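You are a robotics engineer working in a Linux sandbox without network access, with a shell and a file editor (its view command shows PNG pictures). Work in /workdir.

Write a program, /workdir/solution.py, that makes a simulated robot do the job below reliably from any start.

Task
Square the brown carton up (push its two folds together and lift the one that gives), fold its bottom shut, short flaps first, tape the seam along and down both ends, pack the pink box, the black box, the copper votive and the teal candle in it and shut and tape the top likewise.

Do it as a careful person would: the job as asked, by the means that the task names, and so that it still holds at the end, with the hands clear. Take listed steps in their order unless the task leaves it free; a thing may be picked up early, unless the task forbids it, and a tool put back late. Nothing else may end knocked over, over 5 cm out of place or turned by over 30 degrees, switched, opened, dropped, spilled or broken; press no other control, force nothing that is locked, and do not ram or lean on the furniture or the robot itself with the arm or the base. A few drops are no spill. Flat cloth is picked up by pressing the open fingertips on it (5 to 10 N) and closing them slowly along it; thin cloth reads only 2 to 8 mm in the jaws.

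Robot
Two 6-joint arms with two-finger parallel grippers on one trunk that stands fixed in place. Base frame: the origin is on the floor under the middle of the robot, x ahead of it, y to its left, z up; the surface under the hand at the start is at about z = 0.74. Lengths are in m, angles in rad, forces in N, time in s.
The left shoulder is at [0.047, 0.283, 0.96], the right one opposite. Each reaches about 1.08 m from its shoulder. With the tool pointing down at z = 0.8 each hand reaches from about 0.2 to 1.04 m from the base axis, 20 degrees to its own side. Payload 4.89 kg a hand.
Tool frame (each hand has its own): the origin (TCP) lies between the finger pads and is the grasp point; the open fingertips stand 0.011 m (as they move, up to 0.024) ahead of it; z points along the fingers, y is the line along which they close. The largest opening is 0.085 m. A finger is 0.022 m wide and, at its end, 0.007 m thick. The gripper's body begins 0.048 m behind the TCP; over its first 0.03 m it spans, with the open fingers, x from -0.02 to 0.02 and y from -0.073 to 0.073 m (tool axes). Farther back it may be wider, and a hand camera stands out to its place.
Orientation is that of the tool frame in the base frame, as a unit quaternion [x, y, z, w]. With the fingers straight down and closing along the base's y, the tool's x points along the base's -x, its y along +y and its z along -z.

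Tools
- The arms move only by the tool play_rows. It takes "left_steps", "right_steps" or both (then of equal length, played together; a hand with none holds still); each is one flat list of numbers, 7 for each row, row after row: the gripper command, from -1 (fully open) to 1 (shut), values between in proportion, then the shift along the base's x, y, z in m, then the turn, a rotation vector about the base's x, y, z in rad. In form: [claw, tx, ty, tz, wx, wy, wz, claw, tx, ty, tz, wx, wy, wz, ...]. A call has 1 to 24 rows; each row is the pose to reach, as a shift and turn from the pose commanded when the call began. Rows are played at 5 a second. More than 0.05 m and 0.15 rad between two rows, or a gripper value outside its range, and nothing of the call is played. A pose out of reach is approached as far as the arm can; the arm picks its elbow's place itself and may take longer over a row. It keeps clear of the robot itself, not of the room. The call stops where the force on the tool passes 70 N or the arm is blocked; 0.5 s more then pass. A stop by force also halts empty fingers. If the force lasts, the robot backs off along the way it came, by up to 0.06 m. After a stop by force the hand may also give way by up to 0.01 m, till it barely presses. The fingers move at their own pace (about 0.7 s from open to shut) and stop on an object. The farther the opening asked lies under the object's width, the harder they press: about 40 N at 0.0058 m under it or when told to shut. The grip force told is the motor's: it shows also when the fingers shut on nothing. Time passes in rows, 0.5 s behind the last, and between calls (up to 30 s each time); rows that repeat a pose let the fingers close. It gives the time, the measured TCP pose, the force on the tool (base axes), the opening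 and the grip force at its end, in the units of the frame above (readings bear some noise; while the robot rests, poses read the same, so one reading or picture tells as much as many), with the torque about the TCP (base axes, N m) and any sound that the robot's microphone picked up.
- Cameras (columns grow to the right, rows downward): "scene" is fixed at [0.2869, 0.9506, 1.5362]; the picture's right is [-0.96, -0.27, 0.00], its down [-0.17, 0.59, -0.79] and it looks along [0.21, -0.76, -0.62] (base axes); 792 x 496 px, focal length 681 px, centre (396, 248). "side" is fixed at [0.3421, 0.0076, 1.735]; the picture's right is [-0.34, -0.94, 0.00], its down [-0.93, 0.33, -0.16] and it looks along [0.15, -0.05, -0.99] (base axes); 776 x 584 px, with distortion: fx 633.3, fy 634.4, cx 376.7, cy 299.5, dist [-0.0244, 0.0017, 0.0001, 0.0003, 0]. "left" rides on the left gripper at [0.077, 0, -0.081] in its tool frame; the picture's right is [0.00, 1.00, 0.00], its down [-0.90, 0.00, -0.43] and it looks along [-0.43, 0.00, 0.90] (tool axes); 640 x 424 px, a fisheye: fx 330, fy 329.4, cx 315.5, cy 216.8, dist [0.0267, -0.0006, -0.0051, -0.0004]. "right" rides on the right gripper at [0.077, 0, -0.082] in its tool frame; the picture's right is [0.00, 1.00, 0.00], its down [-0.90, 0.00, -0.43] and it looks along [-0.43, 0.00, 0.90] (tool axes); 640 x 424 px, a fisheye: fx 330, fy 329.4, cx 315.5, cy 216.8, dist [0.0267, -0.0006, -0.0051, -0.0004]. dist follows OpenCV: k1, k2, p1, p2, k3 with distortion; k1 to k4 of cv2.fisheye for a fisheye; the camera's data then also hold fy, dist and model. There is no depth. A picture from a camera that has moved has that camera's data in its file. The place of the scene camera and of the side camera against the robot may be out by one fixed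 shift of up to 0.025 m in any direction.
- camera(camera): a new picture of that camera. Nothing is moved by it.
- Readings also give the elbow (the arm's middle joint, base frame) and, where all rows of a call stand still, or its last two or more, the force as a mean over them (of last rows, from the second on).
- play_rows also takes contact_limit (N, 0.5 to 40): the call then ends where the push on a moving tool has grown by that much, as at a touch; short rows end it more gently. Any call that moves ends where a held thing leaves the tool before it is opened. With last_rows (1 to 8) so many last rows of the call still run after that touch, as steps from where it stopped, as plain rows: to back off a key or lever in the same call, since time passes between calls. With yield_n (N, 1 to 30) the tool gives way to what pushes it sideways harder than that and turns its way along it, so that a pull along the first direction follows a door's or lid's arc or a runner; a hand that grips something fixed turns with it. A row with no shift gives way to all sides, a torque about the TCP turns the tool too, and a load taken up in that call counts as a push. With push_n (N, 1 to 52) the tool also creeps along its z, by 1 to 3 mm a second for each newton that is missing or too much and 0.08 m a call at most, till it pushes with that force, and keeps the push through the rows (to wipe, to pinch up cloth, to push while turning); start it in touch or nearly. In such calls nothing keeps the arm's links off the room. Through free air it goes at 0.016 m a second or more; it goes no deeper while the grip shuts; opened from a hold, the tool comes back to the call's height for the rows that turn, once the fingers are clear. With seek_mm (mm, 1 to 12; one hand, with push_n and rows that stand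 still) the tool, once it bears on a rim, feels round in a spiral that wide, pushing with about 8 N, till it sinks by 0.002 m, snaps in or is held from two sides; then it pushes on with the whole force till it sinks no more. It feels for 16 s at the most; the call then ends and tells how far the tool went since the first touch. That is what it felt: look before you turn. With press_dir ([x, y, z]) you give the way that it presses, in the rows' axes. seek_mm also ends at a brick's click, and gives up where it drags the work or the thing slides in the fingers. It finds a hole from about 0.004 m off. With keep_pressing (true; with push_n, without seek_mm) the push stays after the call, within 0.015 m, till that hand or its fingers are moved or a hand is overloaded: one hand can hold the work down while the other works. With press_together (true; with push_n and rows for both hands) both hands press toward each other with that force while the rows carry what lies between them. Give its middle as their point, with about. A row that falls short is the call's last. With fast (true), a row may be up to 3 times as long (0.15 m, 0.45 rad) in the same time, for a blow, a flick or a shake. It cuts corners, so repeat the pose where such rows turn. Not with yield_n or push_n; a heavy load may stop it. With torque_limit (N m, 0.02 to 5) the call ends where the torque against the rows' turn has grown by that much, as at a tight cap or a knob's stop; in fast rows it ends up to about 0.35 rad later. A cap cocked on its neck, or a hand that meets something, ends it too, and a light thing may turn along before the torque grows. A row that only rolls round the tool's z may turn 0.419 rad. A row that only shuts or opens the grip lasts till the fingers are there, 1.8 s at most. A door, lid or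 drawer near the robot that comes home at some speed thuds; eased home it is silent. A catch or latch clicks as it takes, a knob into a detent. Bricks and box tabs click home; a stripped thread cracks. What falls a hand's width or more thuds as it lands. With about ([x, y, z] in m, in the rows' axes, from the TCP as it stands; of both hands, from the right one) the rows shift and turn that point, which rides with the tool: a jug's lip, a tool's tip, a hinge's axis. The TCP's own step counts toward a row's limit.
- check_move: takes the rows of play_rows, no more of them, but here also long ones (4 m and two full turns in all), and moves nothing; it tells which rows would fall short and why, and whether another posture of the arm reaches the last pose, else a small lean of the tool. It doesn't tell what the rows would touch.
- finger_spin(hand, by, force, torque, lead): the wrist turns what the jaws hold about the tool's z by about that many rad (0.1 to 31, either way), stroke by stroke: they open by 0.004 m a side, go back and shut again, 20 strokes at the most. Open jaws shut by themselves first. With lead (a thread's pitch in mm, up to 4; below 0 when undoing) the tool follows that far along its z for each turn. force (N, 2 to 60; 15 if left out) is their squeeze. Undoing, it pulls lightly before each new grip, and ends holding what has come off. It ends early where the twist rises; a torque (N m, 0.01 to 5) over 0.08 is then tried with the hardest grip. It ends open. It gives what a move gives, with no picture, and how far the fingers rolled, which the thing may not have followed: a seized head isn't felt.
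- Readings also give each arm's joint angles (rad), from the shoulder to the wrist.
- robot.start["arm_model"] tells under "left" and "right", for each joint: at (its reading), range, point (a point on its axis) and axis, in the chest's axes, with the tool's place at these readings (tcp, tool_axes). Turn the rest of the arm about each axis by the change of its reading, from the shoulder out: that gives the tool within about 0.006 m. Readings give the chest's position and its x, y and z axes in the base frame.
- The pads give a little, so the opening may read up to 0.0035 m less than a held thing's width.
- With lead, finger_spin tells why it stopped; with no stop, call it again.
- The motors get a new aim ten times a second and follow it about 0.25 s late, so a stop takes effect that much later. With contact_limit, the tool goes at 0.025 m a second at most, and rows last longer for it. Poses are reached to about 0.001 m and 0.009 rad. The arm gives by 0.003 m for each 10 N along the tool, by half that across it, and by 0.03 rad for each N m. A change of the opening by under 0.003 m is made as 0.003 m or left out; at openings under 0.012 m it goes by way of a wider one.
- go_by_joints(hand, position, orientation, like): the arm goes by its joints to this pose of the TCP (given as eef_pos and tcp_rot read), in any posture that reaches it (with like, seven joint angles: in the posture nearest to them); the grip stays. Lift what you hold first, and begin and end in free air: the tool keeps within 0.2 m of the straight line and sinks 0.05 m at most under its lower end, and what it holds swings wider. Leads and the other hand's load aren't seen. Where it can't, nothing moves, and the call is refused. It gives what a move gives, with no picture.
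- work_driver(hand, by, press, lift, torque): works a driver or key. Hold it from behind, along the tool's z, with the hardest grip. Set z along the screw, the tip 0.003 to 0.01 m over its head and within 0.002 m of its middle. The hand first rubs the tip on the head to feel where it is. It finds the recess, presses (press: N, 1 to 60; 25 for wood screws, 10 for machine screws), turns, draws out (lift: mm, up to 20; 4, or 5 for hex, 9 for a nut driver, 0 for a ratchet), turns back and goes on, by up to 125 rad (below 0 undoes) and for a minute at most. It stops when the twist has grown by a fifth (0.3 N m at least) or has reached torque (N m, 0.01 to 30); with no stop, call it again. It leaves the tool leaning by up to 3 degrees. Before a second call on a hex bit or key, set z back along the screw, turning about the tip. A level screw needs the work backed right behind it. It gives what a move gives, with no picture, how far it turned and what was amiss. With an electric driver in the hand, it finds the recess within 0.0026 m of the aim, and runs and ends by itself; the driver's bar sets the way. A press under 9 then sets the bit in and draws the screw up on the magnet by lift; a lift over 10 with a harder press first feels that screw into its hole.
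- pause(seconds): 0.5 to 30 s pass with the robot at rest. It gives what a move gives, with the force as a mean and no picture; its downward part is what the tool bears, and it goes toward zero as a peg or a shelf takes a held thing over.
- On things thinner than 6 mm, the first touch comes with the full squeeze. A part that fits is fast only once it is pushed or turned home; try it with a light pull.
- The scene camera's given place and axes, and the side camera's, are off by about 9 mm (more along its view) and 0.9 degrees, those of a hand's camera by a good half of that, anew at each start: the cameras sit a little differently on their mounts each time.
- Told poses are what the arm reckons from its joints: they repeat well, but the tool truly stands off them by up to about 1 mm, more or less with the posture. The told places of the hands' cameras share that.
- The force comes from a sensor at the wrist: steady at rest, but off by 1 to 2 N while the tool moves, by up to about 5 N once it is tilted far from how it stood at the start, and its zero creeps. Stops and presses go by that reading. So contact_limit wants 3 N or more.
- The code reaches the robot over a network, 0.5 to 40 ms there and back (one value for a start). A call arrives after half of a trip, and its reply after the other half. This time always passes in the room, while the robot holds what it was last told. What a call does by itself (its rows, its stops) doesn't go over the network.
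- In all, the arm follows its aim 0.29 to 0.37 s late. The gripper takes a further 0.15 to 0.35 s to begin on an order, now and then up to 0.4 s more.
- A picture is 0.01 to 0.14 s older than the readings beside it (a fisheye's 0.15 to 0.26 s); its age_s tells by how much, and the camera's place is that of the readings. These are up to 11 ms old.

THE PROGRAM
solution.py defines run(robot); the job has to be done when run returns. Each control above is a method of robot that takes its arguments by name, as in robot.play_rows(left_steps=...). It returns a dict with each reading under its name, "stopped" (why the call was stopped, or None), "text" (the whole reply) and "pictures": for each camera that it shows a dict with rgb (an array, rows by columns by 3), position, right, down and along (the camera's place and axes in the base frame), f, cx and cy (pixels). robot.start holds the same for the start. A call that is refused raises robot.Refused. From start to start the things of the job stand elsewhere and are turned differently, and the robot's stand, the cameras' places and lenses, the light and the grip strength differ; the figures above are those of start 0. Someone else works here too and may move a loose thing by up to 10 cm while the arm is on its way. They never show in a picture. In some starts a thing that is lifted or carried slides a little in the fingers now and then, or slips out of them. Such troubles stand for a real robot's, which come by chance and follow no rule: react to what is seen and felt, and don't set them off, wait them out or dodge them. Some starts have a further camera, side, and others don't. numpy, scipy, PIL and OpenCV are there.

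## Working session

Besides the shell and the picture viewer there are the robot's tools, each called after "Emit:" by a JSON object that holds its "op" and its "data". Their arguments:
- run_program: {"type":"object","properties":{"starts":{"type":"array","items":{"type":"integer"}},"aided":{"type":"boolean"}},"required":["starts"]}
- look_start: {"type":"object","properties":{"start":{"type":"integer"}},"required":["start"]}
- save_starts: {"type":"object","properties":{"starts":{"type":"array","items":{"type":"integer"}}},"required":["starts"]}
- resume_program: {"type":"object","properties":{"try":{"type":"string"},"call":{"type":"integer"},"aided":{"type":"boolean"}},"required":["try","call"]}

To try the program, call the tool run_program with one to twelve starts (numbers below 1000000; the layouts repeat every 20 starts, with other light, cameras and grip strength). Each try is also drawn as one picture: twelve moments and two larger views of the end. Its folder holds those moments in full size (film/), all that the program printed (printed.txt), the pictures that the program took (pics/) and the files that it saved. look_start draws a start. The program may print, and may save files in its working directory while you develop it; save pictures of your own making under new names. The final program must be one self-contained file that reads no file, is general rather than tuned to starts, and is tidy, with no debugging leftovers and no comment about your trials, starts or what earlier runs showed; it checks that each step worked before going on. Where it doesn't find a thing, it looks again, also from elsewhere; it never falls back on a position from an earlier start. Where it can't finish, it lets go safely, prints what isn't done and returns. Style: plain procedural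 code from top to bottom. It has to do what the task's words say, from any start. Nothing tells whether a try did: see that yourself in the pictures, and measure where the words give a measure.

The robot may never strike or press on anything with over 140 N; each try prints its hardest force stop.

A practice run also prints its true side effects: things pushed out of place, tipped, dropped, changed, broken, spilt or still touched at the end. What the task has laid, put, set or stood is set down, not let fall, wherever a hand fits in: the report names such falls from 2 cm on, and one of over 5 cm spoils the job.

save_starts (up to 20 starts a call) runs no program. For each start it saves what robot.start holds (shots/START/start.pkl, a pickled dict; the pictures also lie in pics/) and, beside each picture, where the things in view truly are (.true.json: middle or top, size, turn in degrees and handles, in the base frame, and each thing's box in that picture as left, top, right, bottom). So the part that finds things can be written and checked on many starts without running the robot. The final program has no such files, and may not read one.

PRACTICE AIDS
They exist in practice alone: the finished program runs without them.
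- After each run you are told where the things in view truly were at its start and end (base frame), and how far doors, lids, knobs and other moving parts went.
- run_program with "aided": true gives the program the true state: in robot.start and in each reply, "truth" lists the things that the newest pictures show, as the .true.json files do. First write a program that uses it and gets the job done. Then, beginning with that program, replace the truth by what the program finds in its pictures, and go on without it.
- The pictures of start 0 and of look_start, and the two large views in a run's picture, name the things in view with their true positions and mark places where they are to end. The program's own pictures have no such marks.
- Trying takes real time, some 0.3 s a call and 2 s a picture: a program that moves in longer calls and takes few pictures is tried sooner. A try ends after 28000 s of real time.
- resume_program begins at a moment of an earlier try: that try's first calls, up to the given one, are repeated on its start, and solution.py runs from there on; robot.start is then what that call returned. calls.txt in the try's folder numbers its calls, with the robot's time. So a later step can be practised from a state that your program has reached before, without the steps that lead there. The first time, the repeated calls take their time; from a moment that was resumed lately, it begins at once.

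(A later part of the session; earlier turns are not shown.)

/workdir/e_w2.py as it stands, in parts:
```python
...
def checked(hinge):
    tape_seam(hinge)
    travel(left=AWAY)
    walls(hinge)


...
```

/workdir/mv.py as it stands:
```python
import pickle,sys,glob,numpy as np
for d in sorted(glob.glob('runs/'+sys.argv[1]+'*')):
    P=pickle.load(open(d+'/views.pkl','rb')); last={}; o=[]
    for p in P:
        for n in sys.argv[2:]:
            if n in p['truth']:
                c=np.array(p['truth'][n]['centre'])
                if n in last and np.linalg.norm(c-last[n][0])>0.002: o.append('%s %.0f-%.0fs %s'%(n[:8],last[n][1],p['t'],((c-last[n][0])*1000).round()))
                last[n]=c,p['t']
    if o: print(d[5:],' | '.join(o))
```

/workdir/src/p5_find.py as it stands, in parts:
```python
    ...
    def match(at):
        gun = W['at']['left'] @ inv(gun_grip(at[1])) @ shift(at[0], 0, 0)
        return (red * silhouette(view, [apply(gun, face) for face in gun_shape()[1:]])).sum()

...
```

```bash
cd /workdir && cat > sl.py <<'E'
import re,glob,sys,os
n=0;picks=0;guns=0
for d in sorted(glob.glob('runs/0[3-9]*')):
    if not os.path.exists(d+'/log.txt') or '052' in d or '054' in d: continue
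    name=None; prev=None; o=[]; n+=1
    for l in open(d+'/log.txt'):
        m=re.match(r' *[\d.]+ grasp (\w+)',l)
        if m: name=m.group(1); picks+=1
        if 'gun slant' in l: guns+=1
        m=re.match(r' *([\d.]+) +\. l\[(.*?)\] F\[.*?\] o(\d+)(g\d+)? r\[(.*?)\] F\[.*?\] o(\d+)(g\d+)?(.*)',l)
        if not m: continue
        if prev and 'held thing left' in l:
            if '(left' in l and prev.group(3)=='22' and not m.group(4): o.append('gun@%s z%s%s'%(m.group(1),m.group(2).split(',')[2],' thud'*('thud' in l)))
            if '(right' in l and 43<=int(prev.group(6))<=50 and prev.group(7) and int(prev.group(2).split(',')[2])>1150 and not m.group(7): o.append('%s@%s z%s%s'%(name,m.group(1),m.group(5).split(',')[2],' thud'*('thud' in l)))
        prev=m
    if o: print(d[5:],' | '.join(o))
print(n,picks,guns)
E
python3 sl.py
```

```text
041_start103 copper@62.3 z 881 | black@106.0 z 890 | pink@504.3 z 862
045_start102 gun@299.2 z 819
047_start104 black@392.6 z 1111 thud | teal@479.8 z 883
047_start109 teal@128.6 z 887 | black@671.2 z 855 | gun@891.0 z 988 thud
049_start102 gun@215.7 z 1000 thud
049_start103 pink@499.7 z 889
053_start119 pink@492.6 z 895 | gun@707.3 z 956
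055_start119 pink@491.6 z 890
055_start131 black@118.9 z 915 thud
69 305 140
```

```bash
cd /workdir && sed -i "s/^    travel(left=AWAY)$/    travel(left=AWAY)\n    W['robot'].camera(camera='scene')/" e_w2.py && cat > ev <<'E'
#!/bin/bash
# ev RUN: unusual events per start
for d in runs/$1*; do python3 - $d <<'P'
import sys,re
d=sys.argv[1]; o=[]; step=0; cnt={}
for l in open(d+'/log.txt'):
    m=re.match(r' *([\d.]+) (.*)',l)
    if not m: continue
    t,r=m.groups(); t=t.split('.')[0]
    if r.startswith('====='): step=int(r.split()[1]); continue
    if r.startswith('near, top'): cnt[step]=cnt.get(step,0)+1
    if 'tape heard' in r and 'False' in r: o.append('%s s%d %s'%(t,step,r))
    if re.match('drag|centre|Traceback',r): o.append('%s s%d %s'%(t,step,r[:30]))
    if r.startswith('slide') and float(r.split()[1])>.03: o.append('%s %s'%(t,r))
    if r.startswith('set down') and not (-0.006<float(r.split()[-1])<0.003): o.append('%s s%d set down %s'%(t,step,r.split()[-1]))
    for k,n in (('held thing left','LEFT'),('out of reach','REACH'),('thud','THUD'),('blocked','BLOCK'),('70 N','FORCE'),('passed','FORCE')):
        if k in r and r.startswith('   .') and not (step==1 and n=='LEFT' and ' o50 ' in r+' '): o.append('%s s%d %s'%(t,step,n))
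print(d.split('start')[1],cnt,'; '.join(o)[:400])
P
done
E
chmod +x ev; ./ev 055; EXP=e_w2.py ./mk 9
```

```text
108 {4: 2, 9: 1} 
114 {4: 1, 9: 1} 
115 {} 122 s2 REACH; 123 s2 REACH; 124 s2 REACH; 124 s2 Traceback (most recent call la; 128 s2 REACH
116 {} 137 s2 REACH; 138 s2 REACH; 139 s2 REACH; 139 s2 Traceback (most recent call la; 140 s2 REACH
119 {4: 1, 9: 1} 491 s7 LEFT
129 {4: 1, 9: 1} 179 s1 set down 0.007
131 {4: 2, 9: 1} 118 s1 LEFT; 118 s1 THUD; 448 slide 0.032; 453 s4 REACH; 799 s7 set down 0.003; 823 s7 THUD
132 {4: 1, 9: 1} 
133 {4: 1, 9: 1} 591 s7 set down 0.005
140 {4: 1, 9: 1} 
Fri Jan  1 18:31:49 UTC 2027
```

Emit:
{"op": "run_program", "data": {"starts": [115,116,131,119,141,142,143,144,146,150], "aided": true}}

```text
start 115: the program ran to its end; ended at 763 s after 352 calls; force stops 0; side effects: none; picture: runs/056_start115/film.png
truly, at the start (base frame, m): brown carton middle [0.403, 0.229, 0.742], turned -91.0 degrees; pink box middle [0.578, -0.094, 0.763], turned -27.0 degrees; brown carton inside top [0.358, 0.23, 0.823], turned -91.0 degrees; black box middle [0.695, -0.196, 0.757], turned 104.0 degrees; copper votive middle [0.32, -0.105, 0.771], turned 125.0 degrees; teal candle middle [0.37, -0.248, 0.773], turned 125.0 degrees; red tape gun middle [0.52, 0.464, 0.769], turned 17.0 degrees; video lamp switch middle [0.7, -0.452, 1.033], slid to 0.008 (shut 0.0, open 0.008); brown carton right top flap middle [0.488, 0.043, 0.745], turned to -0.0 degrees (shut 90.0, open 0.0); brown carton back top flap middle [0.492, 0.068, 0.751], turned to 0.0 degrees (shut 90.0, open 0.0); brown carton right wall middle [0.4, 0.044, 0.745], turned to 2.0 degrees (shut 90.0, open 0.0); brown carton back wall middle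 [0.4, 0.069, 0.751], turned to 178.0 degrees (shut 90.0, open 0.0); carton leaflet middle [0.794, 0.087, 0.873], turned -80.0 degrees; brown carton left top flap middle [0.49, 0.253, 0.748], turned to 0.0 degrees (shut 90.0, open 0.0); brown carton front top flap middle [0.494, 0.228, 0.742], turned to 0.0 degrees (shut 90.0, open 0.0); brown carton right bottom flap middle [0.313, 0.045, 0.745], turned to -0.0 degrees (shut 90.0, open 0.0)
truly, at the end (base frame, m): brown carton middle [0.458, 0.122, 0.792], turned 16.0 degrees; pink box middle [0.512, 0.082, 0.77], turned -73.0 degrees; brown carton inside top [0.482, 0.044, 0.748], turned 16.0 degrees; black box middle [0.46, 0.006, 0.764], turned -74.0 degrees; copper votive middle [0.536, 0.009, 0.778], turned 22.0 degrees; teal candle middle [0.435, 0.08, 0.78], turned -143.0 degrees; brown carton right top flap middle [0.549, 0.062, 0.839], turned to 89.9 degrees (shut 90.0, open 0.0); brown carton right wall middle [0.587, 0.075, 0.792], turned to 87.7 degrees (shut 90.0, open 0.0); brown carton back top flap middle [0.499, 0.006, 0.843], turned to 90.2 degrees (shut 90.0, open 0.0); brown carton front top flap middle [0.47, 0.083, 0.843], turned to 90.2 degrees (shut 90.0, open 0.0); brown carton back wall middle [0.511, -0.033, 0.792], turned to 92.3 degrees (shut 90.0, open 0.0); carton leaflet middle [0.795, 0.087, 0.873], turned -80.0 degrees; brown carton back bottom flap middle [0.499, 0.006, 0.742], turned to 90.0 degrees (shut 90.0, open 0.0); brown carton front bottom flap middle [0.47, 0.083, 0.742], turned to 90.0 degrees (shut 90.0, open 0.0); brown carton left top flap middle [0.421, 0.027, 0.839], turned to 89.9 degrees (shut 90.0, open 0.0); brown carton left bottom flap middle [0.421, 0.027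, 0.745], turned to 89.7 degrees (shut 90.0, open 0.0)
truly, parts that move: video lamp switch slides from 0 (shut) to 8 (open) mm: 8 at the start, 8 to 8 on the way, 8 at the end; brown carton right top flap turns from 90 (shut) to 0 (open) degrees: -0 at the start, -42.6 to 90 on the way, 89.9 at the end; brown carton back top flap turns from 90 (shut) to 0 (open) degrees: 0 at the start, -45.2 to 90.3 on the way, 90.2 at the end; brown carton right wall turns from 90 (shut) to 0 (open) degrees: 2 at the start, 2 to 90.3 on the way, 87.7 at the end; brown carton back wall turns from 90 (shut) to 0 (open) degrees: 178 at the start, 45 to 178 on the way, 92.3 at the end; brown carton left top flap turns from 90 (shut) to 0 (open) degrees: 0 at the start, -47.8 to 90 on the way, 89.9 at the end; brown carton front top flap turns from 90 (shut) to 0 (open) degrees: 0 at the start, -44.9 to 90.3 on the way, 90.2 at the end; brown carton right bottom flap turns from 90 (shut) to 0 (open) degrees: -0 at the start, -0.2 to 92 on the way, 89.7 at the end
done 9 t=762

start 116: the program ran to its end; ended at 170 s after 77 calls; force stops 0; side effects: none; picture: runs/056_start116/film.png
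truly, at the start (base frame, m): brown carton middle [0.325, 0.148, 0.742], turned -88.0 degrees; pink box middle [0.375, -0.142, 0.763], turned 1.0 degrees; brown carton inside top [0.28, 0.146, 0.823], turned -88.0 degrees; black box middle [0.619, -0.202, 0.757], turned 116.0 degrees; copper votive middle [0.273, -0.183, 0.771], turned 13.0 degrees; teal candle middle [0.407, -0.251, 0.773], turned -139.0 degrees; carton leaflet middle [0.711, 0.165, 0.873], turned -83.0 degrees; brown carton right top flap middle [0.419, -0.034, 0.745], turned to -0.0 degrees (shut 90.0, open 0.0); brown carton back top flap middle [0.422, -0.009, 0.751], turned to 0.0 degrees (shut 90.0, open 0.0); video lamp switch middle [0.65, -0.502, 1.033], slid to 0.008 (shut 0.0, open 0.008); brown carton back wall middle [0.331, -0.012, 0.751], turned to 178.0 degrees (shut 90.0, open 0.0); red tape gun middle [0.41, 0.378, 0.769], turned 9.0 degrees; brown carton left top flap middle [0.411, 0.176, 0.748], turned to 0.0 degrees (shut 90.0, open 0.0); brown carton front top flap middle [0.416, 0.151, 0.742], turned to 0.0 degrees (shut 90.0, open 0.0); brown carton right bottom flap middle [0.244, -0.041, 0.745], turned to -0.0 degrees (shut 90.0, open 0.0); brown carton back bottom flap middle [0.24, -0.016, 0.751], turned to 0.0 degrees (shut 90.0, open 0.0)
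truly, at the end (base frame, m): brown carton middle [0.379, 0.011, 0.742], turned -94.0 degrees; pink box middle [0.482, -0.192, 0.763], turned 155.0 degrees; brown carton inside top [0.334, 0.015, 0.823], turned -94.0 degrees; black box middle [0.619, -0.202, 0.757], turned 116.0 degrees; copper votive middle [0.273, -0.183, 0.771], turned 13.0 degrees; teal candle middle [0.407, -0.251, 0.773], turned -139.0 degrees; brown carton back bottom flap middle [0.279, -0.101, 0.852], turned to 0.0 degrees (shut 90.0, open 0.0); brown carton left bottom flap middle [0.295, 0.064, 0.798], turned to 1.6 degrees (shut 90.0, open 0.0); brown carton right bottom flap middle [0.279, -0.148, 0.795], turned to -0.9 degrees (shut 90.0, open 0.0); brown carton back wall middle [0.37, -0.107, 0.852], turned to 138.1 degrees (shut 90.0, open 0.0); brown carton front bottom flap middle [0.287, 0.018, 0.742], turned to 0.4 degrees (shut 90.0, open 0.0); brown carton left wall middle [0.382, 0.058, 0.799], turned to 41.9 degrees (shut 90.0, open 0.0); brown carton right wall middle [0.367, -0.154, 0.796], turned to 41.9 degrees (shut 90.0, open 0.0); brown carton back top flap middle [0.461, -0.114, 0.852], turned to 0.0 degrees (shut 90.0, open 0.0); brown carton left top flap middle [0.469, 0.052, 0.799], turned to -0.0 degrees (shut 90.0, open 0.0); brown carton front top flap middle [0.47, 0.005, 0.742], turned to 0.0 degrees (shut 90.0, open 0.0)
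truly, parts that move: brown carton right top flap turns from 90 (shut) to 0 (open) degrees: -0 at the start, -0 to 0.6 on the way, 0.6 at the end; brown carton back top flap turns from 90 (shut) to 0 (open) degrees: 0 at the start, 0 to 0 on the way, 0 at the end; video lamp switch slides from 0 (shut) to 8 (open) mm: 8 at the start, 8 to 8 on the way, 8 at the end; brown carton back wall turns from 90 (shut) to 0 (open) degrees: 178 at the start, 57.4 to 178 on the way, 138.1 at the end; brown carton left top flap turns from 90 (shut) to 0 (open) degrees: 0 at the start, 0 to 0 on the way, -0 at the end; brown carton front top flap turns from 90 (shut) to 0 (open) degrees: 0 at the start, 0 to 0 on the way, 0 at the end; brown carton right bottom flap turns from 90 (shut) to 0 (open) degrees: -0 at the start, -0.9 to -0 on the way, -0.9 at the end; brown carton back bottom flap turns from 90 (shut) to 0 (open) degrees: 0 at the start, 0 to 0 on the way, 0 at the end
FAILED 2 stand it on end Stuck('on the way: out of reach') t=162

start 131: the program ran to its end; ended at 582 s after 257 calls; force stops 0; side effects: none; picture: runs/056_start131/film.png
truly, at the start (base frame, m): pink box middle [0.538, 0.002, 0.763], turned -83.0 degrees; brown carton inside top [0.316, 0.315, 0.823], turned -80.0 degrees; black box middle [0.457, -0.081, 0.757], turned -113.0 degrees; copper votive middle [0.708, -0.117, 0.771], turned 37.0 degrees; teal candle middle [0.337, -0.116, 0.773], turned -37.0 degrees; red tape gun middle [0.46, 0.55, 0.769], turned 12.0 degrees; brown carton left top flap middle [0.442, 0.362, 0.748], turned to 0.0 degrees (shut 90.0, open 0.0); brown carton left wall middle [0.356, 0.347, 0.748], turned to 2.0 degrees (shut 90.0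, open 0.0); brown carton front top flap middle [0.45, 0.338, 0.742], turned to 0.0 degrees (shut 90.0, open 0.0); brown carton back top flap middle [0.477, 0.181, 0.751], turned to 0.0 degrees (shut 90.0, open 0.0); carton leaflet middle [0.79, 0.198, 0.873], turned -81.0 degrees; brown carton left bottom flap middle [0.269, 0.332, 0.748], turned to 0.0 degrees (shut 90.0, open 0.0); brown carton back wall middle [0.387, 0.165, 0.751], turned to 178.0 degrees (shut 90.0, open 0.0); brown carton front bottom flap middle [0.27, 0.307, 0.742], turned to 0.0 degrees (shut 90.0, open 0.0); brown carton right bottom flap middle [0.305, 0.125, 0.745], turned to -0.0 degrees (shut 90.0, open 0.0); brown carton back bottom flap middle [0.297, 0.149, 0.751], turned to 0.0 degrees (shut 90.0, open 0.0)
truly, at the end (base frame, m): brown carton middle [0.407, 0.035, 0.871], turned 179.0 degrees; pink box middle [0.646, 0.135, 0.763], turned 105.0 degrees; brown carton inside top [0.406, -0.047, 0.916], turned 179.0 degrees; black box middle [0.6, 0.255, 0.757], turned 109.0 degrees; copper votive middle [0.708, -0.117, 0.771], turned 37.0 degrees; teal candle middle [0.645, -0.005, 0.773], turned 83.0 degrees; video lamp switch middle [0.7, -0.352, 1.033], slid to 0.008 (shut 0.0, open 0.008); brown carton back bottom flap middle [0.412, -0.088, 0.922], turned to 90.2 degrees (shut 90.0, open 0.0); brown carton left bottom flap middle [0.476, -0.049, 0.918], turned to 89.9 degrees (shut 90.0, open 0.0); brown carton front bottom flap middle [0.407, -0.006, 0.922], turned to 90.1 degrees (shut 90.0, open 0.0); brown carton right bottom flap middle [0.343, -0.045, 0.918], turned to 89.9 degrees (shut 90.0, open 0.0)
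truly, parts that move: brown carton left top flap turns from 90 (shut) to 0 (open) degrees: 0 at the start, 0 to 0.7 on the way, 0.7 at the end; brown carton left wall turns from 90 (shut) to 0 (open) degrees: 2 at the start, 2 to 124.4 on the way, 92.3 at the end; brown carton front top flap turns from 90 (shut) to 0 (open) degrees: 0 at the start, -1.4 to 9.1 on the way, 0.3 at the end; brown carton back top flap turns from 90 (shut) to 0 (open) degrees: 0 at the start, -0.5 to 12.9 on the way, 5 at the end; brown carton left bottom flap turns from 90 (shut) to 0 (open) degrees: 0 at the start, -0.5 to 91.3 on the way, 89.9 at the end; brown carton back wall turns from 90 (shut) to 0 (open) degrees: 178 at the start, 55.6 to 178 on the way, 87.7 at the end; brown carton front bottom flap turns from 90 (shut) to 0 (open) degrees: 0 at the start, -1.6 to 90.3 on the way, 90.1 at the end; brown carton right bottom flap turns from 90 (shut) to 0 (open) degrees: -0 at the start, -0.5 to 92 on the way, 89.9 at the end
FAILED 6 spread its top flaps Stuck('the open carton is not to be found') t=574

start 119: the program ran to its end; ended at 913 s after 417 calls; force stops 0; side effects: none; picture: runs/056_start119/film.png
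truly, at the start (base frame, m): brown carton middle [0.451, 0.196, 0.742], turned -104.0 degrees; pink box middle [0.318, -0.22, 0.763], turned -24.0 degrees; brown carton inside top [0.408, 0.207, 0.823], turned -104.0 degrees; black box middle [0.38, -0.109, 0.757], turned 137.0 degrees; copper votive middle [0.465, -0.112, 0.771], turned 2.0 degrees; teal candle middle [0.546, -0.142, 0.773], turned -37.0 degrees; video lamp switch middle [0.65, -0.452, 1.033], slid to 0.008 (shut 0.0, open 0.008); carton leaflet middle [0.736, 0.15, 0.873], turned -82.0 degrees; red tape gun middle [0.431, 0.429, 0.769], turned 1.0 degrees; brown carton left top flap middle [0.542, 0.199, 0.748], turned to 0.0 degrees (shut 90.0, open 0.0); brown carton back top flap middle [0.5, 0.019, 0.751], turned to 0.0 degrees (shut 90.0, open 0.0); brown carton front top flap middle [0.54, 0.174, 0.742], turned to 0.0 degrees (shut 90.0, open 0.0); brown carton left wall middle [0.457, 0.221, 0.748], turned to 2.0 degrees (shut 90.0, open 0.0); brown carton back wall middle [0.412, 0.041, 0.751], turned to 178.0 degrees (shut 90.0, open 0.0); brown carton left bottom flap middle [0.373, 0.242, 0.748], turned to 0.0 degrees (shut 90.0, open 0.0)
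truly, at the end (base frame, m): brown carton middle [0.417, 0.124, 0.792], turned 17.0 degrees; pink box middle [0.472, 0.086, 0.77], turned 107.0 degrees; brown carton inside top [0.441, 0.046, 0.748], turned 17.0 degrees; black box middle [0.422, 0.007, 0.764], turned 107.0 degrees; copper votive middle [0.497, 0.014, 0.778], turned 79.0 degrees; teal candle middle [0.398, 0.082, 0.78], turned -142.0 degrees; brown carton right top flap middle [0.508, 0.065, 0.839], turned to 89.9 degrees (shut 90.0, open 0.0); brown carton right wall middle [0.546, 0.078, 0.792], turned to 87.6 degrees (shut 90.0, open 0.0); brown carton back top flap middle [0.459, 0.009, 0.843], turned to 90.2 degrees (shut 90.0, open 0.0); brown carton front top flap middle [0.429, 0.085, 0.843], turned to 90.2 degrees (shut 90.0, open 0.0); carton leaflet middle [0.742, 0.151, 0.873], turned -82.0 degrees; brown carton back wall middle [0.471, -0.03, 0.792], turned to 92.4 degrees (shut 90.0, open 0.0); brown carton back bottom flap middle [0.46, 0.009, 0.742], turned to 90.0 degrees (shut 90.0, open 0.0); brown carton front bottom flap middle [0.429, 0.085, 0.742], turned to 90.0 degrees (shut 90.0, open 0.0); brown carton left top flap middle [0.381, 0.029, 0.839], turned to 89.9 degrees (shut 90.0, open 0.0); brown carton left bottom flap middle [0.381, 0.029, 0.745], turned to 89.7 degrees (shut 90.0, open 0.0)
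truly, parts that move: video lamp switch slides from 0 (shut) to 8 (open) mm: 8 at the start, 8 to 8 on the way, 8 at the end; brown carton left top flap turns from 90 (shut) to 0 (open) degrees: 0 at the start, -46.1 to 90 on the way, 89.9 at the end; brown carton back top flap turns from 90 (shut) to 0 (open) degrees: 0 at the start, -49.1 to 90.2 on the way, 90.2 at the end; brown carton front top flap turns from 90 (shut) to 0 (open) degrees: 0 at the start, -41 to 90.3 on the way, 90.2 at the end; brown carton left wall turns from 90 (shut) to 0 (open) degrees: 2 at the start, 2 to 135 on the way, 87.6 at the end; brown carton back wall turns from 90 (shut) to 0 (open) degrees: 178 at the start, 45 to 178 on the way, 92.4 at the end; brown carton left bottom flap turns from 90 (shut) to 0 (open) degrees: 0 at the start, 0 to 91.8 on the way, 89.7 at the end; brown carton front bottom flap turns from 90 (shut) to 0 (open) degrees: 0 at the start, 0 to 90.3 on the way, 90 at the end
done 9 t=913

start 141: the program ran to its end; ended at 737 s after 328 calls; force stops 0; side effects: none; picture: runs/056_start141/film.png
truly, at the start (base frame, m): pink box middle [0.548, -0.093, 0.763], turned -123.0 degrees; brown carton inside top [0.572, 0.257, 0.823], turned -100.0 degrees; black box middle [0.68, -0.137, 0.757], turned -122.0 degrees; copper votive middle [0.75, -0.015, 0.771], turned 84.0 degrees; teal candle middle [0.431, -0.128, 0.773], turned 147.0 degrees; brown carton left bottom flap middle [0.535, 0.289, 0.748], turned to 0.0 degrees (shut 90.0, open 0.0); brown carton front bottom flap middle [0.526, 0.265, 0.742], turned to 0.0 degrees (shut 90.0, open 0.0); brown carton left wall middle [0.621, 0.274, 0.748], turned to 2.0 degrees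 (shut 90.0, open 0.0); red tape gun middle [0.607, 0.477, 0.769], turned 10.0 degrees; brown carton left top flap middle [0.707, 0.259, 0.748], turned to 0.0 degrees (shut 90.0, open 0.0); brown carton back bottom flap middle [0.499, 0.108, 0.751], turned to 0.0 degrees (shut 90.0, open 0.0); brown carton right top flap middle [0.67, 0.052, 0.745], turned to -0.0 degrees (shut 90.0, open 0.0); brown carton front top flap middle [0.706, 0.233, 0.742], turned to 0.0 degrees (shut 90.0, open 0.0); brown carton back top flap middle [0.679, 0.076, 0.751], turned to 0.0 degrees (shut 90.0, open 0.0); brown carton back wall middle [0.589, 0.092, 0.751], turned to 178.0 degrees (shut 90.0, open 0.0); brown carton right bottom flap middle [0.498, 0.082, 0.745], turned to -0.0 degrees (shut 90.0, open 0.0)
truly, at the end (base frame, m): brown carton middle [0.507, 0.124, 0.792], turned 9.0 degrees; pink box middle [0.554, 0.078, 0.77], turned -81.0 degrees; brown carton inside top [0.52, 0.044, 0.748], turned 9.0 degrees; black box middle [0.494, 0.007, 0.764], turned 100.0 degrees; copper votive middle [0.569, 0.003, 0.778], turned -42.0 degrees; teal candle middle [0.478, 0.084, 0.78], turned -114.0 degrees; brown carton right top flap middle [0.589, 0.053, 0.839], turned to 89.9 degrees (shut 90.0, open 0.0); brown carton right wall middle [0.628, 0.061, 0.792], turned to 87.6 degrees (shut 90.0, open 0.0); brown carton back top flap middle [0.533, 0.004, 0.843], turned to 90.2 degrees (shut 90.0, open 0.0); brown carton front top flap middle [0.513, 0.084, 0.843], turned to 90.2 degrees (shut 90.0, open 0.0); brown carton back wall middle [0.539, -0.036, 0.792], turned to 92.4 degrees (shut 90.0, open 0.0); brown carton back bottom flap middle [0.533, 0.004, 0.742], turned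 to 90.0 degrees (shut 90.0, open 0.0); brown carton front bottom flap middle [0.513, 0.084, 0.742], turned to 90.0 degrees (shut 90.0, open 0.0); brown carton left top flap middle [0.457, 0.035, 0.839], turned to 89.9 degrees (shut 90.0, open 0.0); brown carton left bottom flap middle [0.457, 0.035, 0.745], turned to 89.7 degrees (shut 90.0, open 0.0); brown carton left wall middle [0.417, 0.027, 0.792], turned to 87.6 degrees (shut 90.0, open 0.0)
truly, parts that move: brown carton left bottom flap turns from 90 (shut) to 0 (open) degrees: 0 at the start, 0 to 92.5 on the way, 89.7 at the end; brown carton front bottom flap turns from 90 (shut) to 0 (open) degrees: 0 at the start, 0 to 90.3 on the way, 90 at the end; brown carton left wall turns from 90 (shut) to 0 (open) degrees: 2 at the start, 2 to 126.9 on the way, 87.6 at the end; brown carton left top flap turns from 90 (shut) to 0 (open) degrees: 0 at the start, -47.8 to 90.8 on the way, 89.9 at the end; brown carton back bottom flap turns from 90 (shut) to 0 (open) degrees: 0 at the start, 0 to 90.3 on the way, 90 at the end; brown carton right top flap turns from 90 (shut) to 0 (open) degrees: -0 at the start, -45.3 to 90 on the way, 89.9 at the end; brown carton front top flap turns from 90 (shut) to 0 (open) degrees: 0 at the start, -43.5 to 90.3 on the way, 90.2 at the end; brown carton back top flap turns from 90 (shut) to 0 (open) degrees: 0 at the start, -47.2 to 90.3 on the way, 90.2 at the end
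done 9 t=737

start 142: the program ran to its end; ended at 757 s after 335 calls; force stops 0; side effects: none; picture: runs/056_start142/film.png
truly, at the start (base frame, m): brown carton middle [0.486, 0.236, 0.742], turned -76.0 degrees; pink box middle [0.396, -0.119, 0.763], turned -102.0 degrees; brown carton inside top [0.443, 0.225, 0.823], turned -76.0 degrees; black box middle [0.608, -0.044, 0.757], turned 19.0 degrees; copper votive middle [0.309, -0.079, 0.771], turned 149.0 degrees; teal candle middle [0.307, -0.25, 0.773], turned 167.0 degrees; red tape gun middle [0.473, 0.454, 0.769], turned 3.0 degrees; brown carton left top flap middle [0.565, 0.282, 0.748], turned to 0.0 degrees (shut 90.0, open 0.0); brown carton front top flap middle [0.574, 0.258, 0.742], turned to 0.0 degrees (shut 90.0, open 0.0); brown carton left wall middle [0.48, 0.26, 0.748], turned to 2.0 degrees (shut 90.0, open 0.0); carton leaflet middle [0.82, 0.023, 0.873], turned -88.0 degrees; brown carton right wall middle [0.531, 0.056, 0.745], turned to 2.0 degrees (shut 90.0, open 0.0); brown carton right top flap middle [0.616, 0.078, 0.745], turned to -0.0 degrees (shut 90.0, open 0.0); brown carton back wall middle [0.525, 0.081, 0.751], turned to 178.0 degrees (shut 90.0, open 0.0); brown carton right bottom flap middle [0.446, 0.035, 0.745], turned to -0.0 degrees (shut 90.0, open 0.0); brown carton back top flap middle [0.613, 0.103, 0.751], turned to 0.0 degrees (shut 90.0, open 0.0)
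truly, at the end (base frame, m): brown carton middle [0.47, 0.138, 0.792], turned 16.0 degrees; pink box middle [0.524, 0.098, 0.77], turned -74.0 degrees; brown carton inside top [0.493, 0.059, 0.748], turned 16.0 degrees; black box middle [0.47, 0.023, 0.764], turned -73.0 degrees; copper votive middle [0.547, 0.026, 0.778], turned 47.0 degrees; teal candle middle [0.447, 0.095, 0.78], turned -42.0 degrees; brown carton right top flap middle [0.56, 0.077, 0.839], turned to 89.9 degrees (shut 90.0, open 0.0); brown carton right wall middle [0.599, 0.09, 0.792], turned to 87.6 degrees (shut 90.0, open 0.0); brown carton back top flap middle [0.511, 0.022, 0.843], turned to 90.2 degrees (shut 90.0, open 0.0); brown carton front top flap middle [0.482, 0.099, 0.843], turned to 90.2 degrees (shut 90.0, open 0.0); brown carton back wall middle [0.522, -0.018, 0.792], turned to 92.4 degrees (shut 90.0, open 0.0); brown carton back bottom flap middle [0.511, 0.022, 0.742], turned to 90.0 degrees (shut 90.0, open 0.0); carton leaflet middle [0.82, 0.023, 0.873], turned -88.0 degrees; brown carton front bottom flap middle [0.482, 0.099, 0.742], turned to 90.0 degrees (shut 90.0, open 0.0); brown carton left top flap middle [0.432, 0.043, 0.839], turned to 89.9 degrees (shut 90.0, open 0.0); brown carton left bottom flap middle [0.432, 0.043, 0.745], turned to 89.7 degrees (shut 90.0, open 0.0)
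truly, parts that move: brown carton left top flap turns from 90 (shut) to 0 (open) degrees: 0 at the start, -42.4 to 90.2 on the way, 89.9 at the end; brown carton front top flap turns from 90 (shut) to 0 (open) degrees: 0 at the start, -44.5 to 90.3 on the way, 90.2 at the end; brown carton left wall turns from 90 (shut) to 0 (open) degrees: 2 at the start, 2 to 135 on the way, 87.6 at the end; brown carton right wall turns from 90 (shut) to 0 (open) degrees: 2 at the start, 2 to 135 on the way, 87.6 at the end; brown carton right top flap turns from 90 (shut) to 0 (open) degrees: -0 at the start, -48.9 to 90 on the way, 89.9 at the end; brown carton back wall turns from 90 (shut) to 0 (open) degrees: 178 at the start, 45 to 178 on the way, 92.4 at the end; brown carton right bottom flap turns from 90 (shut) to 0 (open) degrees: -0 at the start, -0 to 92.3 on the way, 89.7 at the end; brown carton back top flap turns from 90 (shut) to 0 (open) degrees: 0 at the start, -45.3 to 90.3 on the way, 90.2 at the end
done 9 t=757

start 143: the program ran to its end; ended at 885 s after 391 calls; force stops 0; side effects: none; picture: runs/056_start143/film.png
truly, at the start (base frame, m): brown carton middle [0.78, 0.169, 0.742], turned -106.0 degrees; pink box middle [0.733, -0.266, 0.763], turned -21.0 degrees; brown carton inside top [0.737, 0.182, 0.823], turned -106.0 degrees; black box middle [0.557, -0.133, 0.757], turned 46.0 degrees; copper votive middle [0.558, 0.082, 0.771], turned 176.0 degrees; teal candle middle [0.467, 0.052, 0.773], turned 100.0 degrees; brown carton left bottom flap middle [0.703, 0.218, 0.748], turned to 0.0 degrees (shut 90.0, open 0.0); brown carton back bottom flap middle [0.647, 0.042, 0.751], turned to 0.0 degrees (shut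 90.0, open 0.0); brown carton front bottom flap middle [0.692, 0.195, 0.742], turned to 0.0 degrees (shut 90.0, open 0.0); brown carton back wall middle [0.735, 0.016, 0.751], turned to 178.0 degrees (shut 90.0, open 0.0); brown carton left wall middle [0.787, 0.193, 0.748], turned to 2.0 degrees (shut 90.0, open 0.0); brown carton back top flap middle [0.822, -0.01, 0.751], turned to 0.0 degrees (shut 90.0, open 0.0); brown carton left top flap middle [0.871, 0.169, 0.748], turned to 0.0 degrees (shut 90.0, open 0.0)
truly, at the end (base frame, m): brown carton middle [0.518, 0.057, 0.792], turned 17.0 degrees; pink box middle [0.573, 0.02, 0.77], turned -74.0 degrees; brown carton inside top [0.541, -0.022, 0.748], turned 17.0 degrees; black box middle [0.522, -0.06, 0.764], turned -73.0 degrees; copper votive middle [0.597, -0.054, 0.778], turned -13.0 degrees; teal candle middle [0.497, 0.015, 0.78], turned 111.0 degrees; brown carton right top flap middle [0.608, -0.003, 0.839], turned to 89.9 degrees (shut 90.0, open 0.0); brown carton right wall middle [0.647, 0.01, 0.792], turned to 87.6 degrees (shut 90.0, open 0.0); brown carton back top flap middle [0.559, -0.059, 0.843], turned to 90.2 degrees (shut 90.0, open 0.0); brown carton front top flap middle [0.529, 0.018, 0.843], turned to 90.2 degrees (shut 90.0, open 0.0); brown carton back wall middle [0.571, -0.098, 0.792], turned to 92.4 degrees (shut 90.0, open 0.0); brown carton back bottom flap middle [0.559, -0.059, 0.742], turned to 90.0 degrees (shut 90.0, open 0.0); brown carton front bottom flap middle [0.529, 0.018, 0.742], turned to 90.0 degrees (shut 90.0, open 0.0); brown carton left top flap middle [0.48, -0.038, 0.839], turned to 89.9 degrees (shut 90.0, open 0.0); brown carton left bottom flap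 middle [0.48, -0.038, 0.745], turned to 89.7 degrees (shut 90.0, open 0.0); brown carton left wall middle [0.442, -0.052, 0.792], turned to 87.6 degrees (shut 90.0, open 0.0)
truly, parts that move: brown carton left bottom flap turns from 90 (shut) to 0 (open) degrees: 0 at the start, -0.8 to 92.8 on the way, 89.7 at the end; brown carton back bottom flap turns from 90 (shut) to 0 (open) degrees: 0 at the start, 0 to 90.3 on the way, 90 at the end; brown carton front bottom flap turns from 90 (shut) to 0 (open) degrees: 0 at the start, 0 to 90.3 on the way, 90 at the end; brown carton back wall turns from 90 (shut) to 0 (open) degrees: 178 at the start, 45 to 178 on the way, 92.4 at the end; brown carton left wall turns from 90 (shut) to 0 (open) degrees: 2 at the start, 2 to 135 on the way, 87.6 at the end; brown carton back top flap turns from 90 (shut) to 0 (open) degrees: 0 at the start, -44.9 to 90.3 on the way, 90.2 at the end; brown carton left top flap turns from 90 (shut) to 0 (open) degrees: 0 at the start, -47.8 to 90.1 on the way, 89.9 at the end; video lamp switch slides from 0 (shut) to 8 (open) mm: 8 at the start, 8 to 8 on the way, 8 at the end
done 9 t=884

start 144: the program ran to its end; ended at 74 s after 36 calls; force stops 1, the hardest at 70 N; side effects: none; picture: runs/056_start144/film.png
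truly, at the start (base frame, m): brown carton middle [0.347, 0.143, 0.742], turned -63.0 degrees; pink box middle [0.253, -0.196, 0.763], turned -48.0 degrees; brown carton inside top [0.307, 0.123, 0.823], turned -63.0 degrees; black box middle [0.567, -0.192, 0.757], turned -139.0 degrees; copper votive middle [0.433, -0.25, 0.771], turned -37.0 degrees; teal candle middle [0.347, -0.245, 0.773], turned 101.0 degrees; video lamp switch middle [0.65, -0.502, 1.033], slid to 0.008 (shut 0.0, open 0.008); brown carton back top flap middle [0.501, 0.043, 0.751], turned to 0.0 degrees (shut 90.0, open 0.0); brown carton front top flap middle [0.428, 0.185, 0.742], turned to 0.0 degrees (shut 90.0, open 0.0); brown carton left top flap middle [0.413, 0.206, 0.748], turned to 0.0 degrees (shut 90.0, open 0.0); brown carton right top flap middle [0.509, 0.018, 0.745], turned to -0.0 degrees (shut 90.0, open 0.0); carton leaflet middle [0.743, 0.009, 0.873], turned -91.0 degrees; brown carton back wall middle [0.419, 0.001, 0.751], turned to 178.0 degrees (shut 90.0, open 0.0); brown carton left wall middle [0.335, 0.166, 0.748], turned to 2.0 degrees (shut 90.0, open 0.0); brown carton right wall middle [0.431, -0.022, 0.745], turned to 2.0 degrees (shut 90.0, open 0.0); video lamp middle [0.591, -0.6, 0.513], turned 90.0 degrees
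truly, at the end (base frame, m): brown carton middle [0.386, 0.013, 0.742], turned -97.0 degrees; pink box middle [0.253, -0.196, 0.763], turned -48.0 degrees; brown carton inside top [0.342, 0.019, 0.823], turned -97.0 degrees; black box middle [0.567, -0.192, 0.757], turned -139.0 degrees; copper votive middle [0.433, -0.25, 0.771], turned -37.0 degrees; teal candle middle [0.347, -0.245, 0.773], turned 101.0 degrees; brown carton back wall middle [0.382, -0.013, 0.903], turned to 99.6 degrees (shut 90.0, open 0.0); brown carton back top flap middle [0.473, -0.025, 0.903], turned to 0.0 degrees (shut 90.0, open 0.0); brown carton back bottom flap middle [0.292, -0.001, 0.903], turned to 0.0 degrees (shut 90.0, open 0.0); brown carton left wall middle [0.398, 0.106, 0.823], turned to 80.4 degrees (shut 90.0, open 0.0); brown carton right bottom flap middle [0.284, -0.095, 0.822], turned to 0.0 degrees (shut 90.0, open 0.0); brown carton left top flap middle [0.485, 0.094, 0.823], turned to -0.0 degrees (shut 90.0, open 0.0); brown carton left bottom flap middle [0.311, 0.117, 0.823], turned to -0.0 degrees (shut 90.0, open 0.0); brown carton front top flap middle [0.476, 0.001, 0.742], turned to 0.0 degrees (shut 90.0, open 0.0); brown carton front bottom flap middle [0.295, 0.025, 0.742], turned to 0.0 degrees (shut 90.0, open 0.0); red tape gun middle [0.436, 0.416, 0.769], turned 11.0 degrees
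truly, parts that move: video lamp switch slides from 0 (shut) to 8 (open) mm: 8 at the start, 8 to 8 on the way, 8 at the end; brown carton back top flap turns from 90 (shut) to 0 (open) degrees: 0 at the start, 0 to 0 on the way, 0 at the end; brown carton front top flap turns from 90 (shut) to 0 (open) degrees: 0 at the start, 0 to 0 on the way, 0 at the end; brown carton left top flap turns from 90 (shut) to 0 (open) degrees: 0 at the start, 0 to 0 on the way, -0 at the end; brown carton right top flap turns from 90 (shut) to 0 (open) degrees: -0 at the start, -0 to -0 on the way, -0 at the end; brown carton back wall turns from 90 (shut) to 0 (open) degrees: 178 at the start, 45 to 178 on the way, 99.6 at the end; brown carton left wall turns from 90 (shut) to 0 (open) degrees: 2 at the start, 2 to 135 on the way, 80.4 at the end; brown carton right wall turns from 90 (shut) to 0 (open) degrees: 2 at the start, 2 to 2 on the way, 2 at the end
FAILED 1 square the carton up Stuck('bending the walls over: stopped in row 13 (right hand): the force on the tool passed its limit at 70 N (the readings are from after the stop); the commanded pose is now the measured one') t=66

start 146: the program ran to its end; ended at 880 s after 388 calls; force stops 0; side effects: none; picture: runs/056_start146/film.png
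truly, at the start (base frame, m): brown carton middle [0.48, 0.146, 0.742], turned -82.0 degrees; pink box middle [0.304, -0.066, 0.763], turned -15.0 degrees; brown carton inside top [0.436, 0.14, 0.823], turned -82.0 degrees; black box middle [0.707, -0.158, 0.757], turned -140.0 degrees; copper votive middle [0.47, -0.175, 0.771], turned -53.0 degrees; teal candle middle [0.388, -0.171, 0.773], turned 112.0 degrees; video lamp switch middle [0.7, -0.402, 1.033], slid to 0.008 (shut 0.0, open 0.008); brown carton left top flap middle [0.563, 0.183, 0.748], turned to 0.0 degrees (shut 90.0, open 0.0); brown carton left wall middle [0.477, 0.171, 0.748], turned to 2.0 degrees (shut 90.0, open 0.0); brown carton front top flap middle [0.571, 0.159, 0.742], turned to 0.0 degrees (shut 90.0, open 0.0); carton leaflet middle [0.755, 0.272, 0.873], turned -95.0 degrees; brown carton left bottom flap middle [0.39, 0.159, 0.748], turned to 0.0 degrees (shut 90.0, open 0.0); brown carton front bottom flap middle [0.39, 0.133, 0.742], turned to 0.0 degrees (shut 90.0, open 0.0); video lamp middle [0.641, -0.5, 0.513], turned 90.0 degrees; brown carton right wall middle [0.507, -0.037, 0.745], turned to 2.0 degrees (shut 90.0, open 0.0); brown carton back top flap middle [0.593, 0.001, 0.751], turned to 0.0 degrees (shut 90.0, open 0.0)
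truly, at the end (base frame, m): brown carton middle [0.408, 0.06, 0.792], turned 7.0 degrees; pink box middle [0.455, 0.012, 0.77], turned 97.0 degrees; brown carton inside top [0.418, -0.021, 0.748], turned 7.0 degrees; black box middle [0.39, -0.054, 0.764], turned 97.0 degrees; copper votive middle [0.466, -0.061, 0.778], turned 15.0 degrees; teal candle middle [0.38, 0.023, 0.78], turned -45.0 degrees; brown carton right top flap middle [0.487, -0.014, 0.839], turned to 89.9 degrees (shut 90.0, open 0.0); brown carton right wall middle [0.527, -0.008, 0.792], turned to 87.7 degrees (shut 90.0, open 0.0); brown carton back top flap middle [0.429, -0.061, 0.843], turned to 90.2 degrees (shut 90.0, open 0.0); brown carton front top flap middle [0.413, 0.019, 0.843], turned to 90.2 degrees (shut 90.0, open 0.0); brown carton back wall middle [0.434, -0.102, 0.792], turned to 92.3 degrees (shut 90.0, open 0.0); brown carton back bottom flap middle [0.429, -0.061, 0.742], turned to 90.0 degrees (shut 90.0, open 0.0); brown carton front bottom flap middle [0.413, 0.019, 0.742], turned to 90.0 degrees (shut 90.0, open 0.0); brown carton left top flap middle [0.355, -0.028, 0.839], turned to 89.9 degrees (shut 90.0, open 0.0); brown carton left bottom flap middle [0.355, -0.028, 0.745], turned to 89.7 degrees (shut 90.0, open 0.0); brown carton left wall middle [0.315, -0.034, 0.792], turned to 87.6 degrees (shut 90.0, open 0.0)
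truly, parts that move: video lamp switch slides from 0 (shut) to 8 (open) mm: 8 at the start, 8 to 8 on the way, 8 at the end; brown carton left top flap turns from 90 (shut) to 0 (open) degrees: 0 at the start, -44.9 to 90.1 on the way, 89.9 at the end; brown carton left wall turns from 90 (shut) to 0 (open) degrees: 2 at the start, 2 to 135 on the way, 87.6 at the end; brown carton front top flap turns from 90 (shut) to 0 (open) degrees: 0 at the start, -44.8 to 90.3 on the way, 90.2 at the end; brown carton left bottom flap turns from 90 (shut) to 0 (open) degrees: 0 at the start, -0.2 to 91.8 on the way, 89.7 at the end; brown carton front bottom flap turns from 90 (shut) to 0 (open) degrees: 0 at the start, 0 to 90.3 on the way, 90 at the end; brown carton right wall turns from 90 (shut) to 0 (open) degrees: 2 at the start, 2 to 89.9 on the way, 87.7 at the end; brown carton back top flap turns from 90 (shut) to 0 (open) degrees: 0 at the start, -45.4 to 90.3 on the way, 90.2 at the end
done 9 t=880

start 150: the program ran to its end; ended at 1097 s after 482 calls; force stops 0; side effects: none; picture: runs/056_start150/film.png
truly, at the start (base frame, m): brown carton middle [0.456, 0.314, 0.742], turned -94.0 degrees; pink box middle [0.517, -0.006, 0.763], turned 13.0 degrees; brown carton inside top [0.412, 0.317, 0.823], turned -94.0 degrees; black box middle [0.648, -0.021, 0.757], turned 14.0 degrees; copper votive middle [0.474, -0.113, 0.771], turned 135.0 degrees; teal candle middle [0.39, -0.036, 0.773], turned 108.0 degrees; red tape gun middle [0.437, 0.551, 0.769], turned 13.0 degrees; brown carton left wall middle [0.458, 0.339, 0.748], turned to 2.0 degrees (shut 90.0, open 0.0); brown carton left bottom flap middle [0.371, 0.345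, 0.748], turned to 0.0 degrees (shut 90.0, open 0.0); brown carton left top flap middle [0.545, 0.332, 0.748], turned to 0.0 degrees (shut 90.0, open 0.0); brown carton front bottom flap middle [0.365, 0.32, 0.742], turned to 0.0 degrees (shut 90.0, open 0.0); brown carton front top flap middle [0.547, 0.307, 0.742], turned to 0.0 degrees (shut 90.0, open 0.0); brown carton back top flap middle [0.536, 0.148, 0.751], turned to 0.0 degrees (shut 90.0, open 0.0); video lamp switch middle [0.7, -0.352, 1.033], slid to 0.008 (shut 0.0, open 0.008); brown carton back wall middle [0.445, 0.154, 0.751], turned to 178.0 degrees (shut 90.0, open 0.0); carton leaflet middle [0.758, 0.256, 0.873], turned -83.0 degrees
truly, at the end (base frame, m): brown carton middle [0.392, 0.089, 0.792], turned 9.0 degrees; pink box middle [0.44, 0.04, 0.77], turned -81.0 degrees; brown carton inside top [0.405, 0.008, 0.748], turned 9.0 degrees; black box middle [0.379, -0.028, 0.764], turned 99.0 degrees; copper votive middle [0.455, -0.033, 0.778], turned 99.0 degrees; teal candle middle [0.365, 0.048, 0.78], turned -15.0 degrees; brown carton right top flap middle [0.474, 0.017, 0.839], turned to 89.9 degrees (shut 90.0, open 0.0); brown carton right wall middle [0.513, 0.025, 0.792], turned to 87.6 degrees (shut 90.0, open 0.0); brown carton back top flap middle [0.417, -0.032, 0.843], turned to 90.2 degrees (shut 90.0, open 0.0); brown carton front top flap middle [0.398, 0.049, 0.843], turned to 90.2 degrees (shut 90.0, open 0.0); brown carton back wall middle [0.424, -0.072, 0.792], turned to 92.4 degrees (shut 90.0, open 0.0); brown carton back bottom flap middle [0.417, -0.032, 0.742], turned to 90.0 degrees (shut 90.0, open 0.0); brown carton front bottom flap middle [0.398, 0.049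, 0.742], turned to 90.0 degrees (shut 90.0, open 0.0); brown carton left top flap middle [0.342, 0.0, 0.839], turned to 89.9 degrees (shut 90.0, open 0.0); brown carton left bottom flap middle [0.342, 0.0, 0.745], turned to 89.7 degrees (shut 90.0, open 0.0); brown carton left wall middle [0.302, -0.008, 0.792], turned to 87.6 degrees (shut 90.0, open 0.0)
truly, parts that move: brown carton left wall turns from 90 (shut) to 0 (open) degrees: 2 at the start, 2 to 135 on the way, 87.6 at the end; brown carton left bottom flap turns from 90 (shut) to 0 (open) degrees: 0 at the start, -0.6 to 92.2 on the way, 89.7 at the end; brown carton left top flap turns from 90 (shut) to 0 (open) degrees: 0 at the start, -49.3 to 90.4 on the way, 89.9 at the end; brown carton front bottom flap turns from 90 (shut) to 0 (open) degrees: 0 at the start, 0 to 90.3 on the way, 90 at the end; brown carton front top flap turns from 90 (shut) to 0 (open) degrees: 0 at the start, -42.2 to 90.3 on the way, 90.2 at the end; brown carton back top flap turns from 90 (shut) to 0 (open) degrees: 0 at the start, -47.8 to 90.3 on the way, 90.2 at the end; video lamp switch slides from 0 (shut) to 8 (open) mm: 8 at the start, 8 to 8 on the way, 8 at the end; brown carton back wall turns from 90 (shut) to 0 (open) degrees: 178 at the start, 45 to 178 on the way, 92.4 at the end
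done 9 t=1097
```

```bash
cd /workdir && ./ev 056; python3 mv.py 056 'carton leaflet'; f() { sed -n "/===== $2/,\$p" runs/056_start$1/log.txt | grep -v "File\|^    [a-z~^]\|pic.*right" | sed 's/; the commanded.*//; s/, approached.*//' | cut -c1-170; }; echo == 116; f 116 1 | tail -32 | head -27; echo == 144; f 144 1 | tail -14 | head -8
```

```text
115 {4: 1, 9: 1} 193 s3 LEFT
116 {} 115 s2 centre -0.055; 160 s2 REACH; 161 s2 REACH; 162 s2 REACH; 162 s2 Traceback (most recent call la
119 {4: 1, 9: 1} 720 s9 LEFT
131 {4: 1} 62 s1 set down 0.006; 573 s6 Traceback (most recent call la
141 {4: 1, 9: 1} 436 s7 set down 0.007
142 {4: 1, 9: 1} 
143 {4: 1, 9: 1} 62 s1 set down 0.005; 90 s1 set down 0.004; 548 s7 LEFT
144 {} 65 s1 FORCE; 65 s1 FORCE; 65 s1 Traceback (most recent call la; 69 s1 FORCE; 73 s1 FORCE
146 {4: 1, 9: 1} 
150 {4: 1, 9: 1} 304 s3 LEFT; 749 s7 set down 0.005; 769 s7 LEFT; 920 s9 tape heard 0 0 False
056_start119 carton l 412-874s [6. 1. 0.]
056_start143 carton l 130-208s [ 1. -2.  0.]
== 116
 115.3 lying [ 0.36   0.028 -5.533 19.012 14.925  3.427 -0.833 17.641] 0.382 0.61
 115.3 ===== 2 stand it on end
 115.3 centre -0.055
 119.6    . l[378, 213, 850] F[0.4, -1.5, 0.5] o0 r[295, -137, 1127] F[-0.5, -0.4, -0.2] o48 
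 123.0    . l[375, 184, 790] F[-0.2, -1.5, 0.8] o0 r[295, -137, 1127] F[-0.5, -0.3, -0.2] o48 
 126.3    . l[369, 118, 790] F[0.3, -1.4, 2.0] o0 r[295, -137, 1127] F[-0.5, -0.3, -0.3] o48 
 127.3    . l[374, 168, 849] F[-0.2, -1.6, 0.7] o0 r[295, -137, 1127] F[-0.2, 0.1, -0.3] o48 
 130.8    . l[292, 84, 1128] F[-0.4, -0.9, -0.6] o0 r[292, -137, 1130] F[-1.3, -0.1, 0.3] o48 
 130.8   pic 17 left TRUE [0.365, 0.014, 0.742] -95.0 0 bbf=0 btf=0 bw=128 fbf=0 lbf=0 ltf=0 lw=51 rbf=0 rtf=0 rw=51
 130.8 lying [  0.352  -0.077  -4.681   3.56   14.054 -12.436   2.256  20.212] 0.272 0.527
 130.8 lying [  0.359  -0.019  -5.523  21.24   -0.551 -12.291  -0.125  17.226] 0.33 0.548
 136.5    . l[148, 11, 992] F[-1.5, -0.9, 1.5] o46 r[189, -135, 1056] F[0.7, -0.8, -0.4] o46 
 139.9    . l[210, 80, 869] F[-1.9, 0.0, 0.9] o46 r[190, -134, 869] F[1.2, -1.0, -0.7] o46 
 143.3    . l[258, 93, 824] F[-2.0, 0.6, 1.0] o46 r[237, -119, 823] F[0.7, -1.1, -0.6] o46 
 145.3    . l[257, 93, 824] F[-2.0, 0.3, 0.8] o0 r[237, -119, 823] F[0.5, -1.1, -0.6] o0 
 147.4    . l[257, 93, 824] F[-1.9, 0.2, 0.7] o30 r[237, -119, 823] F[0.9, -1.1, -0.6] o30 
 148.7    . l[208, 98, 874] F[-1.8, 0.6, 0.3] o30 r[187, -115, 873] F[1.2, -1.0, -1.4] o30 
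 154.5    . l[296, 91, 1129] F[-0.4, -0.5, -0.8] o30 r[296, -128, 1129] F[-1.0, -0.2, -0.6] o30 
 154.5   pic 19 left TRUE [0.379, 0.011, 0.742] -94.0 0 bbf=0 btf=0 bw=138 fbf=0 lbf=1 ltf=0 lw=41 rbf=0 rtf=0 rw=41
 154.5 sleeve [  0.371  -0.071 -54.399  -3.501  -0.285   4.131  -5.778  -3.473] 0.377 0.353
 154.5 lying [ 0.37  -0.064 -3.698 24.125 -0.86  16.496 -1.503 17.688] 0.329 0.549
 154.5 lying [ 0.371 -0.05  -3.733 31.738  0.415 16.856 -2.323 17.714] 0.439 0.562
 160.5    . l[215, 32, 865] F[-2.1, 0.3, 1.2] o46 r[218, -153, 887] F[1.1, -0.4, -0.7] o46 right hand out of reach
 161.4    . l[214, 33, 865] F[-1.8, 0.3, 1.3] o46 r[218, -153, 887] F[1.4, -0.6, -0.7] o46 right hand out of reach
 162.3    . l[214, 32, 866] F[-1.8, 0.3, 1.0] o46 r[218, -153, 887] F[1.4, -0.7, -0.7] o46 right hand out of reach
 162.3 Traceback (most recent call last):
<run_path>.Stuck: on the way: out of reach
== 144
  49.6    . l[397, 276, 763] F[-0.2, -0.2, 1.0] o50 r[372, -129, 769] F[0.3, 0.0, 0.9] o50 
  51.5    . l[398, 270, 763] F[1.5, 26.6, 1.6] o50 r[373, -123, 769] F[-1.2, -29.3, 3.5] o50 
  53.4    . l[397, 266, 763] F[1.3, 31.2, 2.3] o50 r[372, -123, 802] F[-1.1, -28.3, 4.6] o50 
  59.2    . l[389, 124, 762] F[0.6, 19.5, 20.0] o52g6 r[376, -97, 920] F[-1.4, -2.3, 35.8] o53g11 
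  60.8    . l[392, 182, 800] F[0.1, 0.0, 0.2] o50 r[376, -96, 921] F[0.4, -0.4, 3.4] o50 stopped in row 3 (left hand): the held thing left the tool
  62.3    . l[395, 238, 905] F[-0.3, -0.4, -0.4] o50 r[376, -96, 921] F[0.7, -0.6, 3.0] o50 
  65.9    . l[394, 238, 906] F[0.3, -0.4, 0.7] o50 r[383, -13, 878] F[-0.5, -1.9, 6.1] o50 stops so far: 1, the hardest at 70 N | stopped in row 13 (right hand): the forc
  65.9 Traceback (most recent call last):
```

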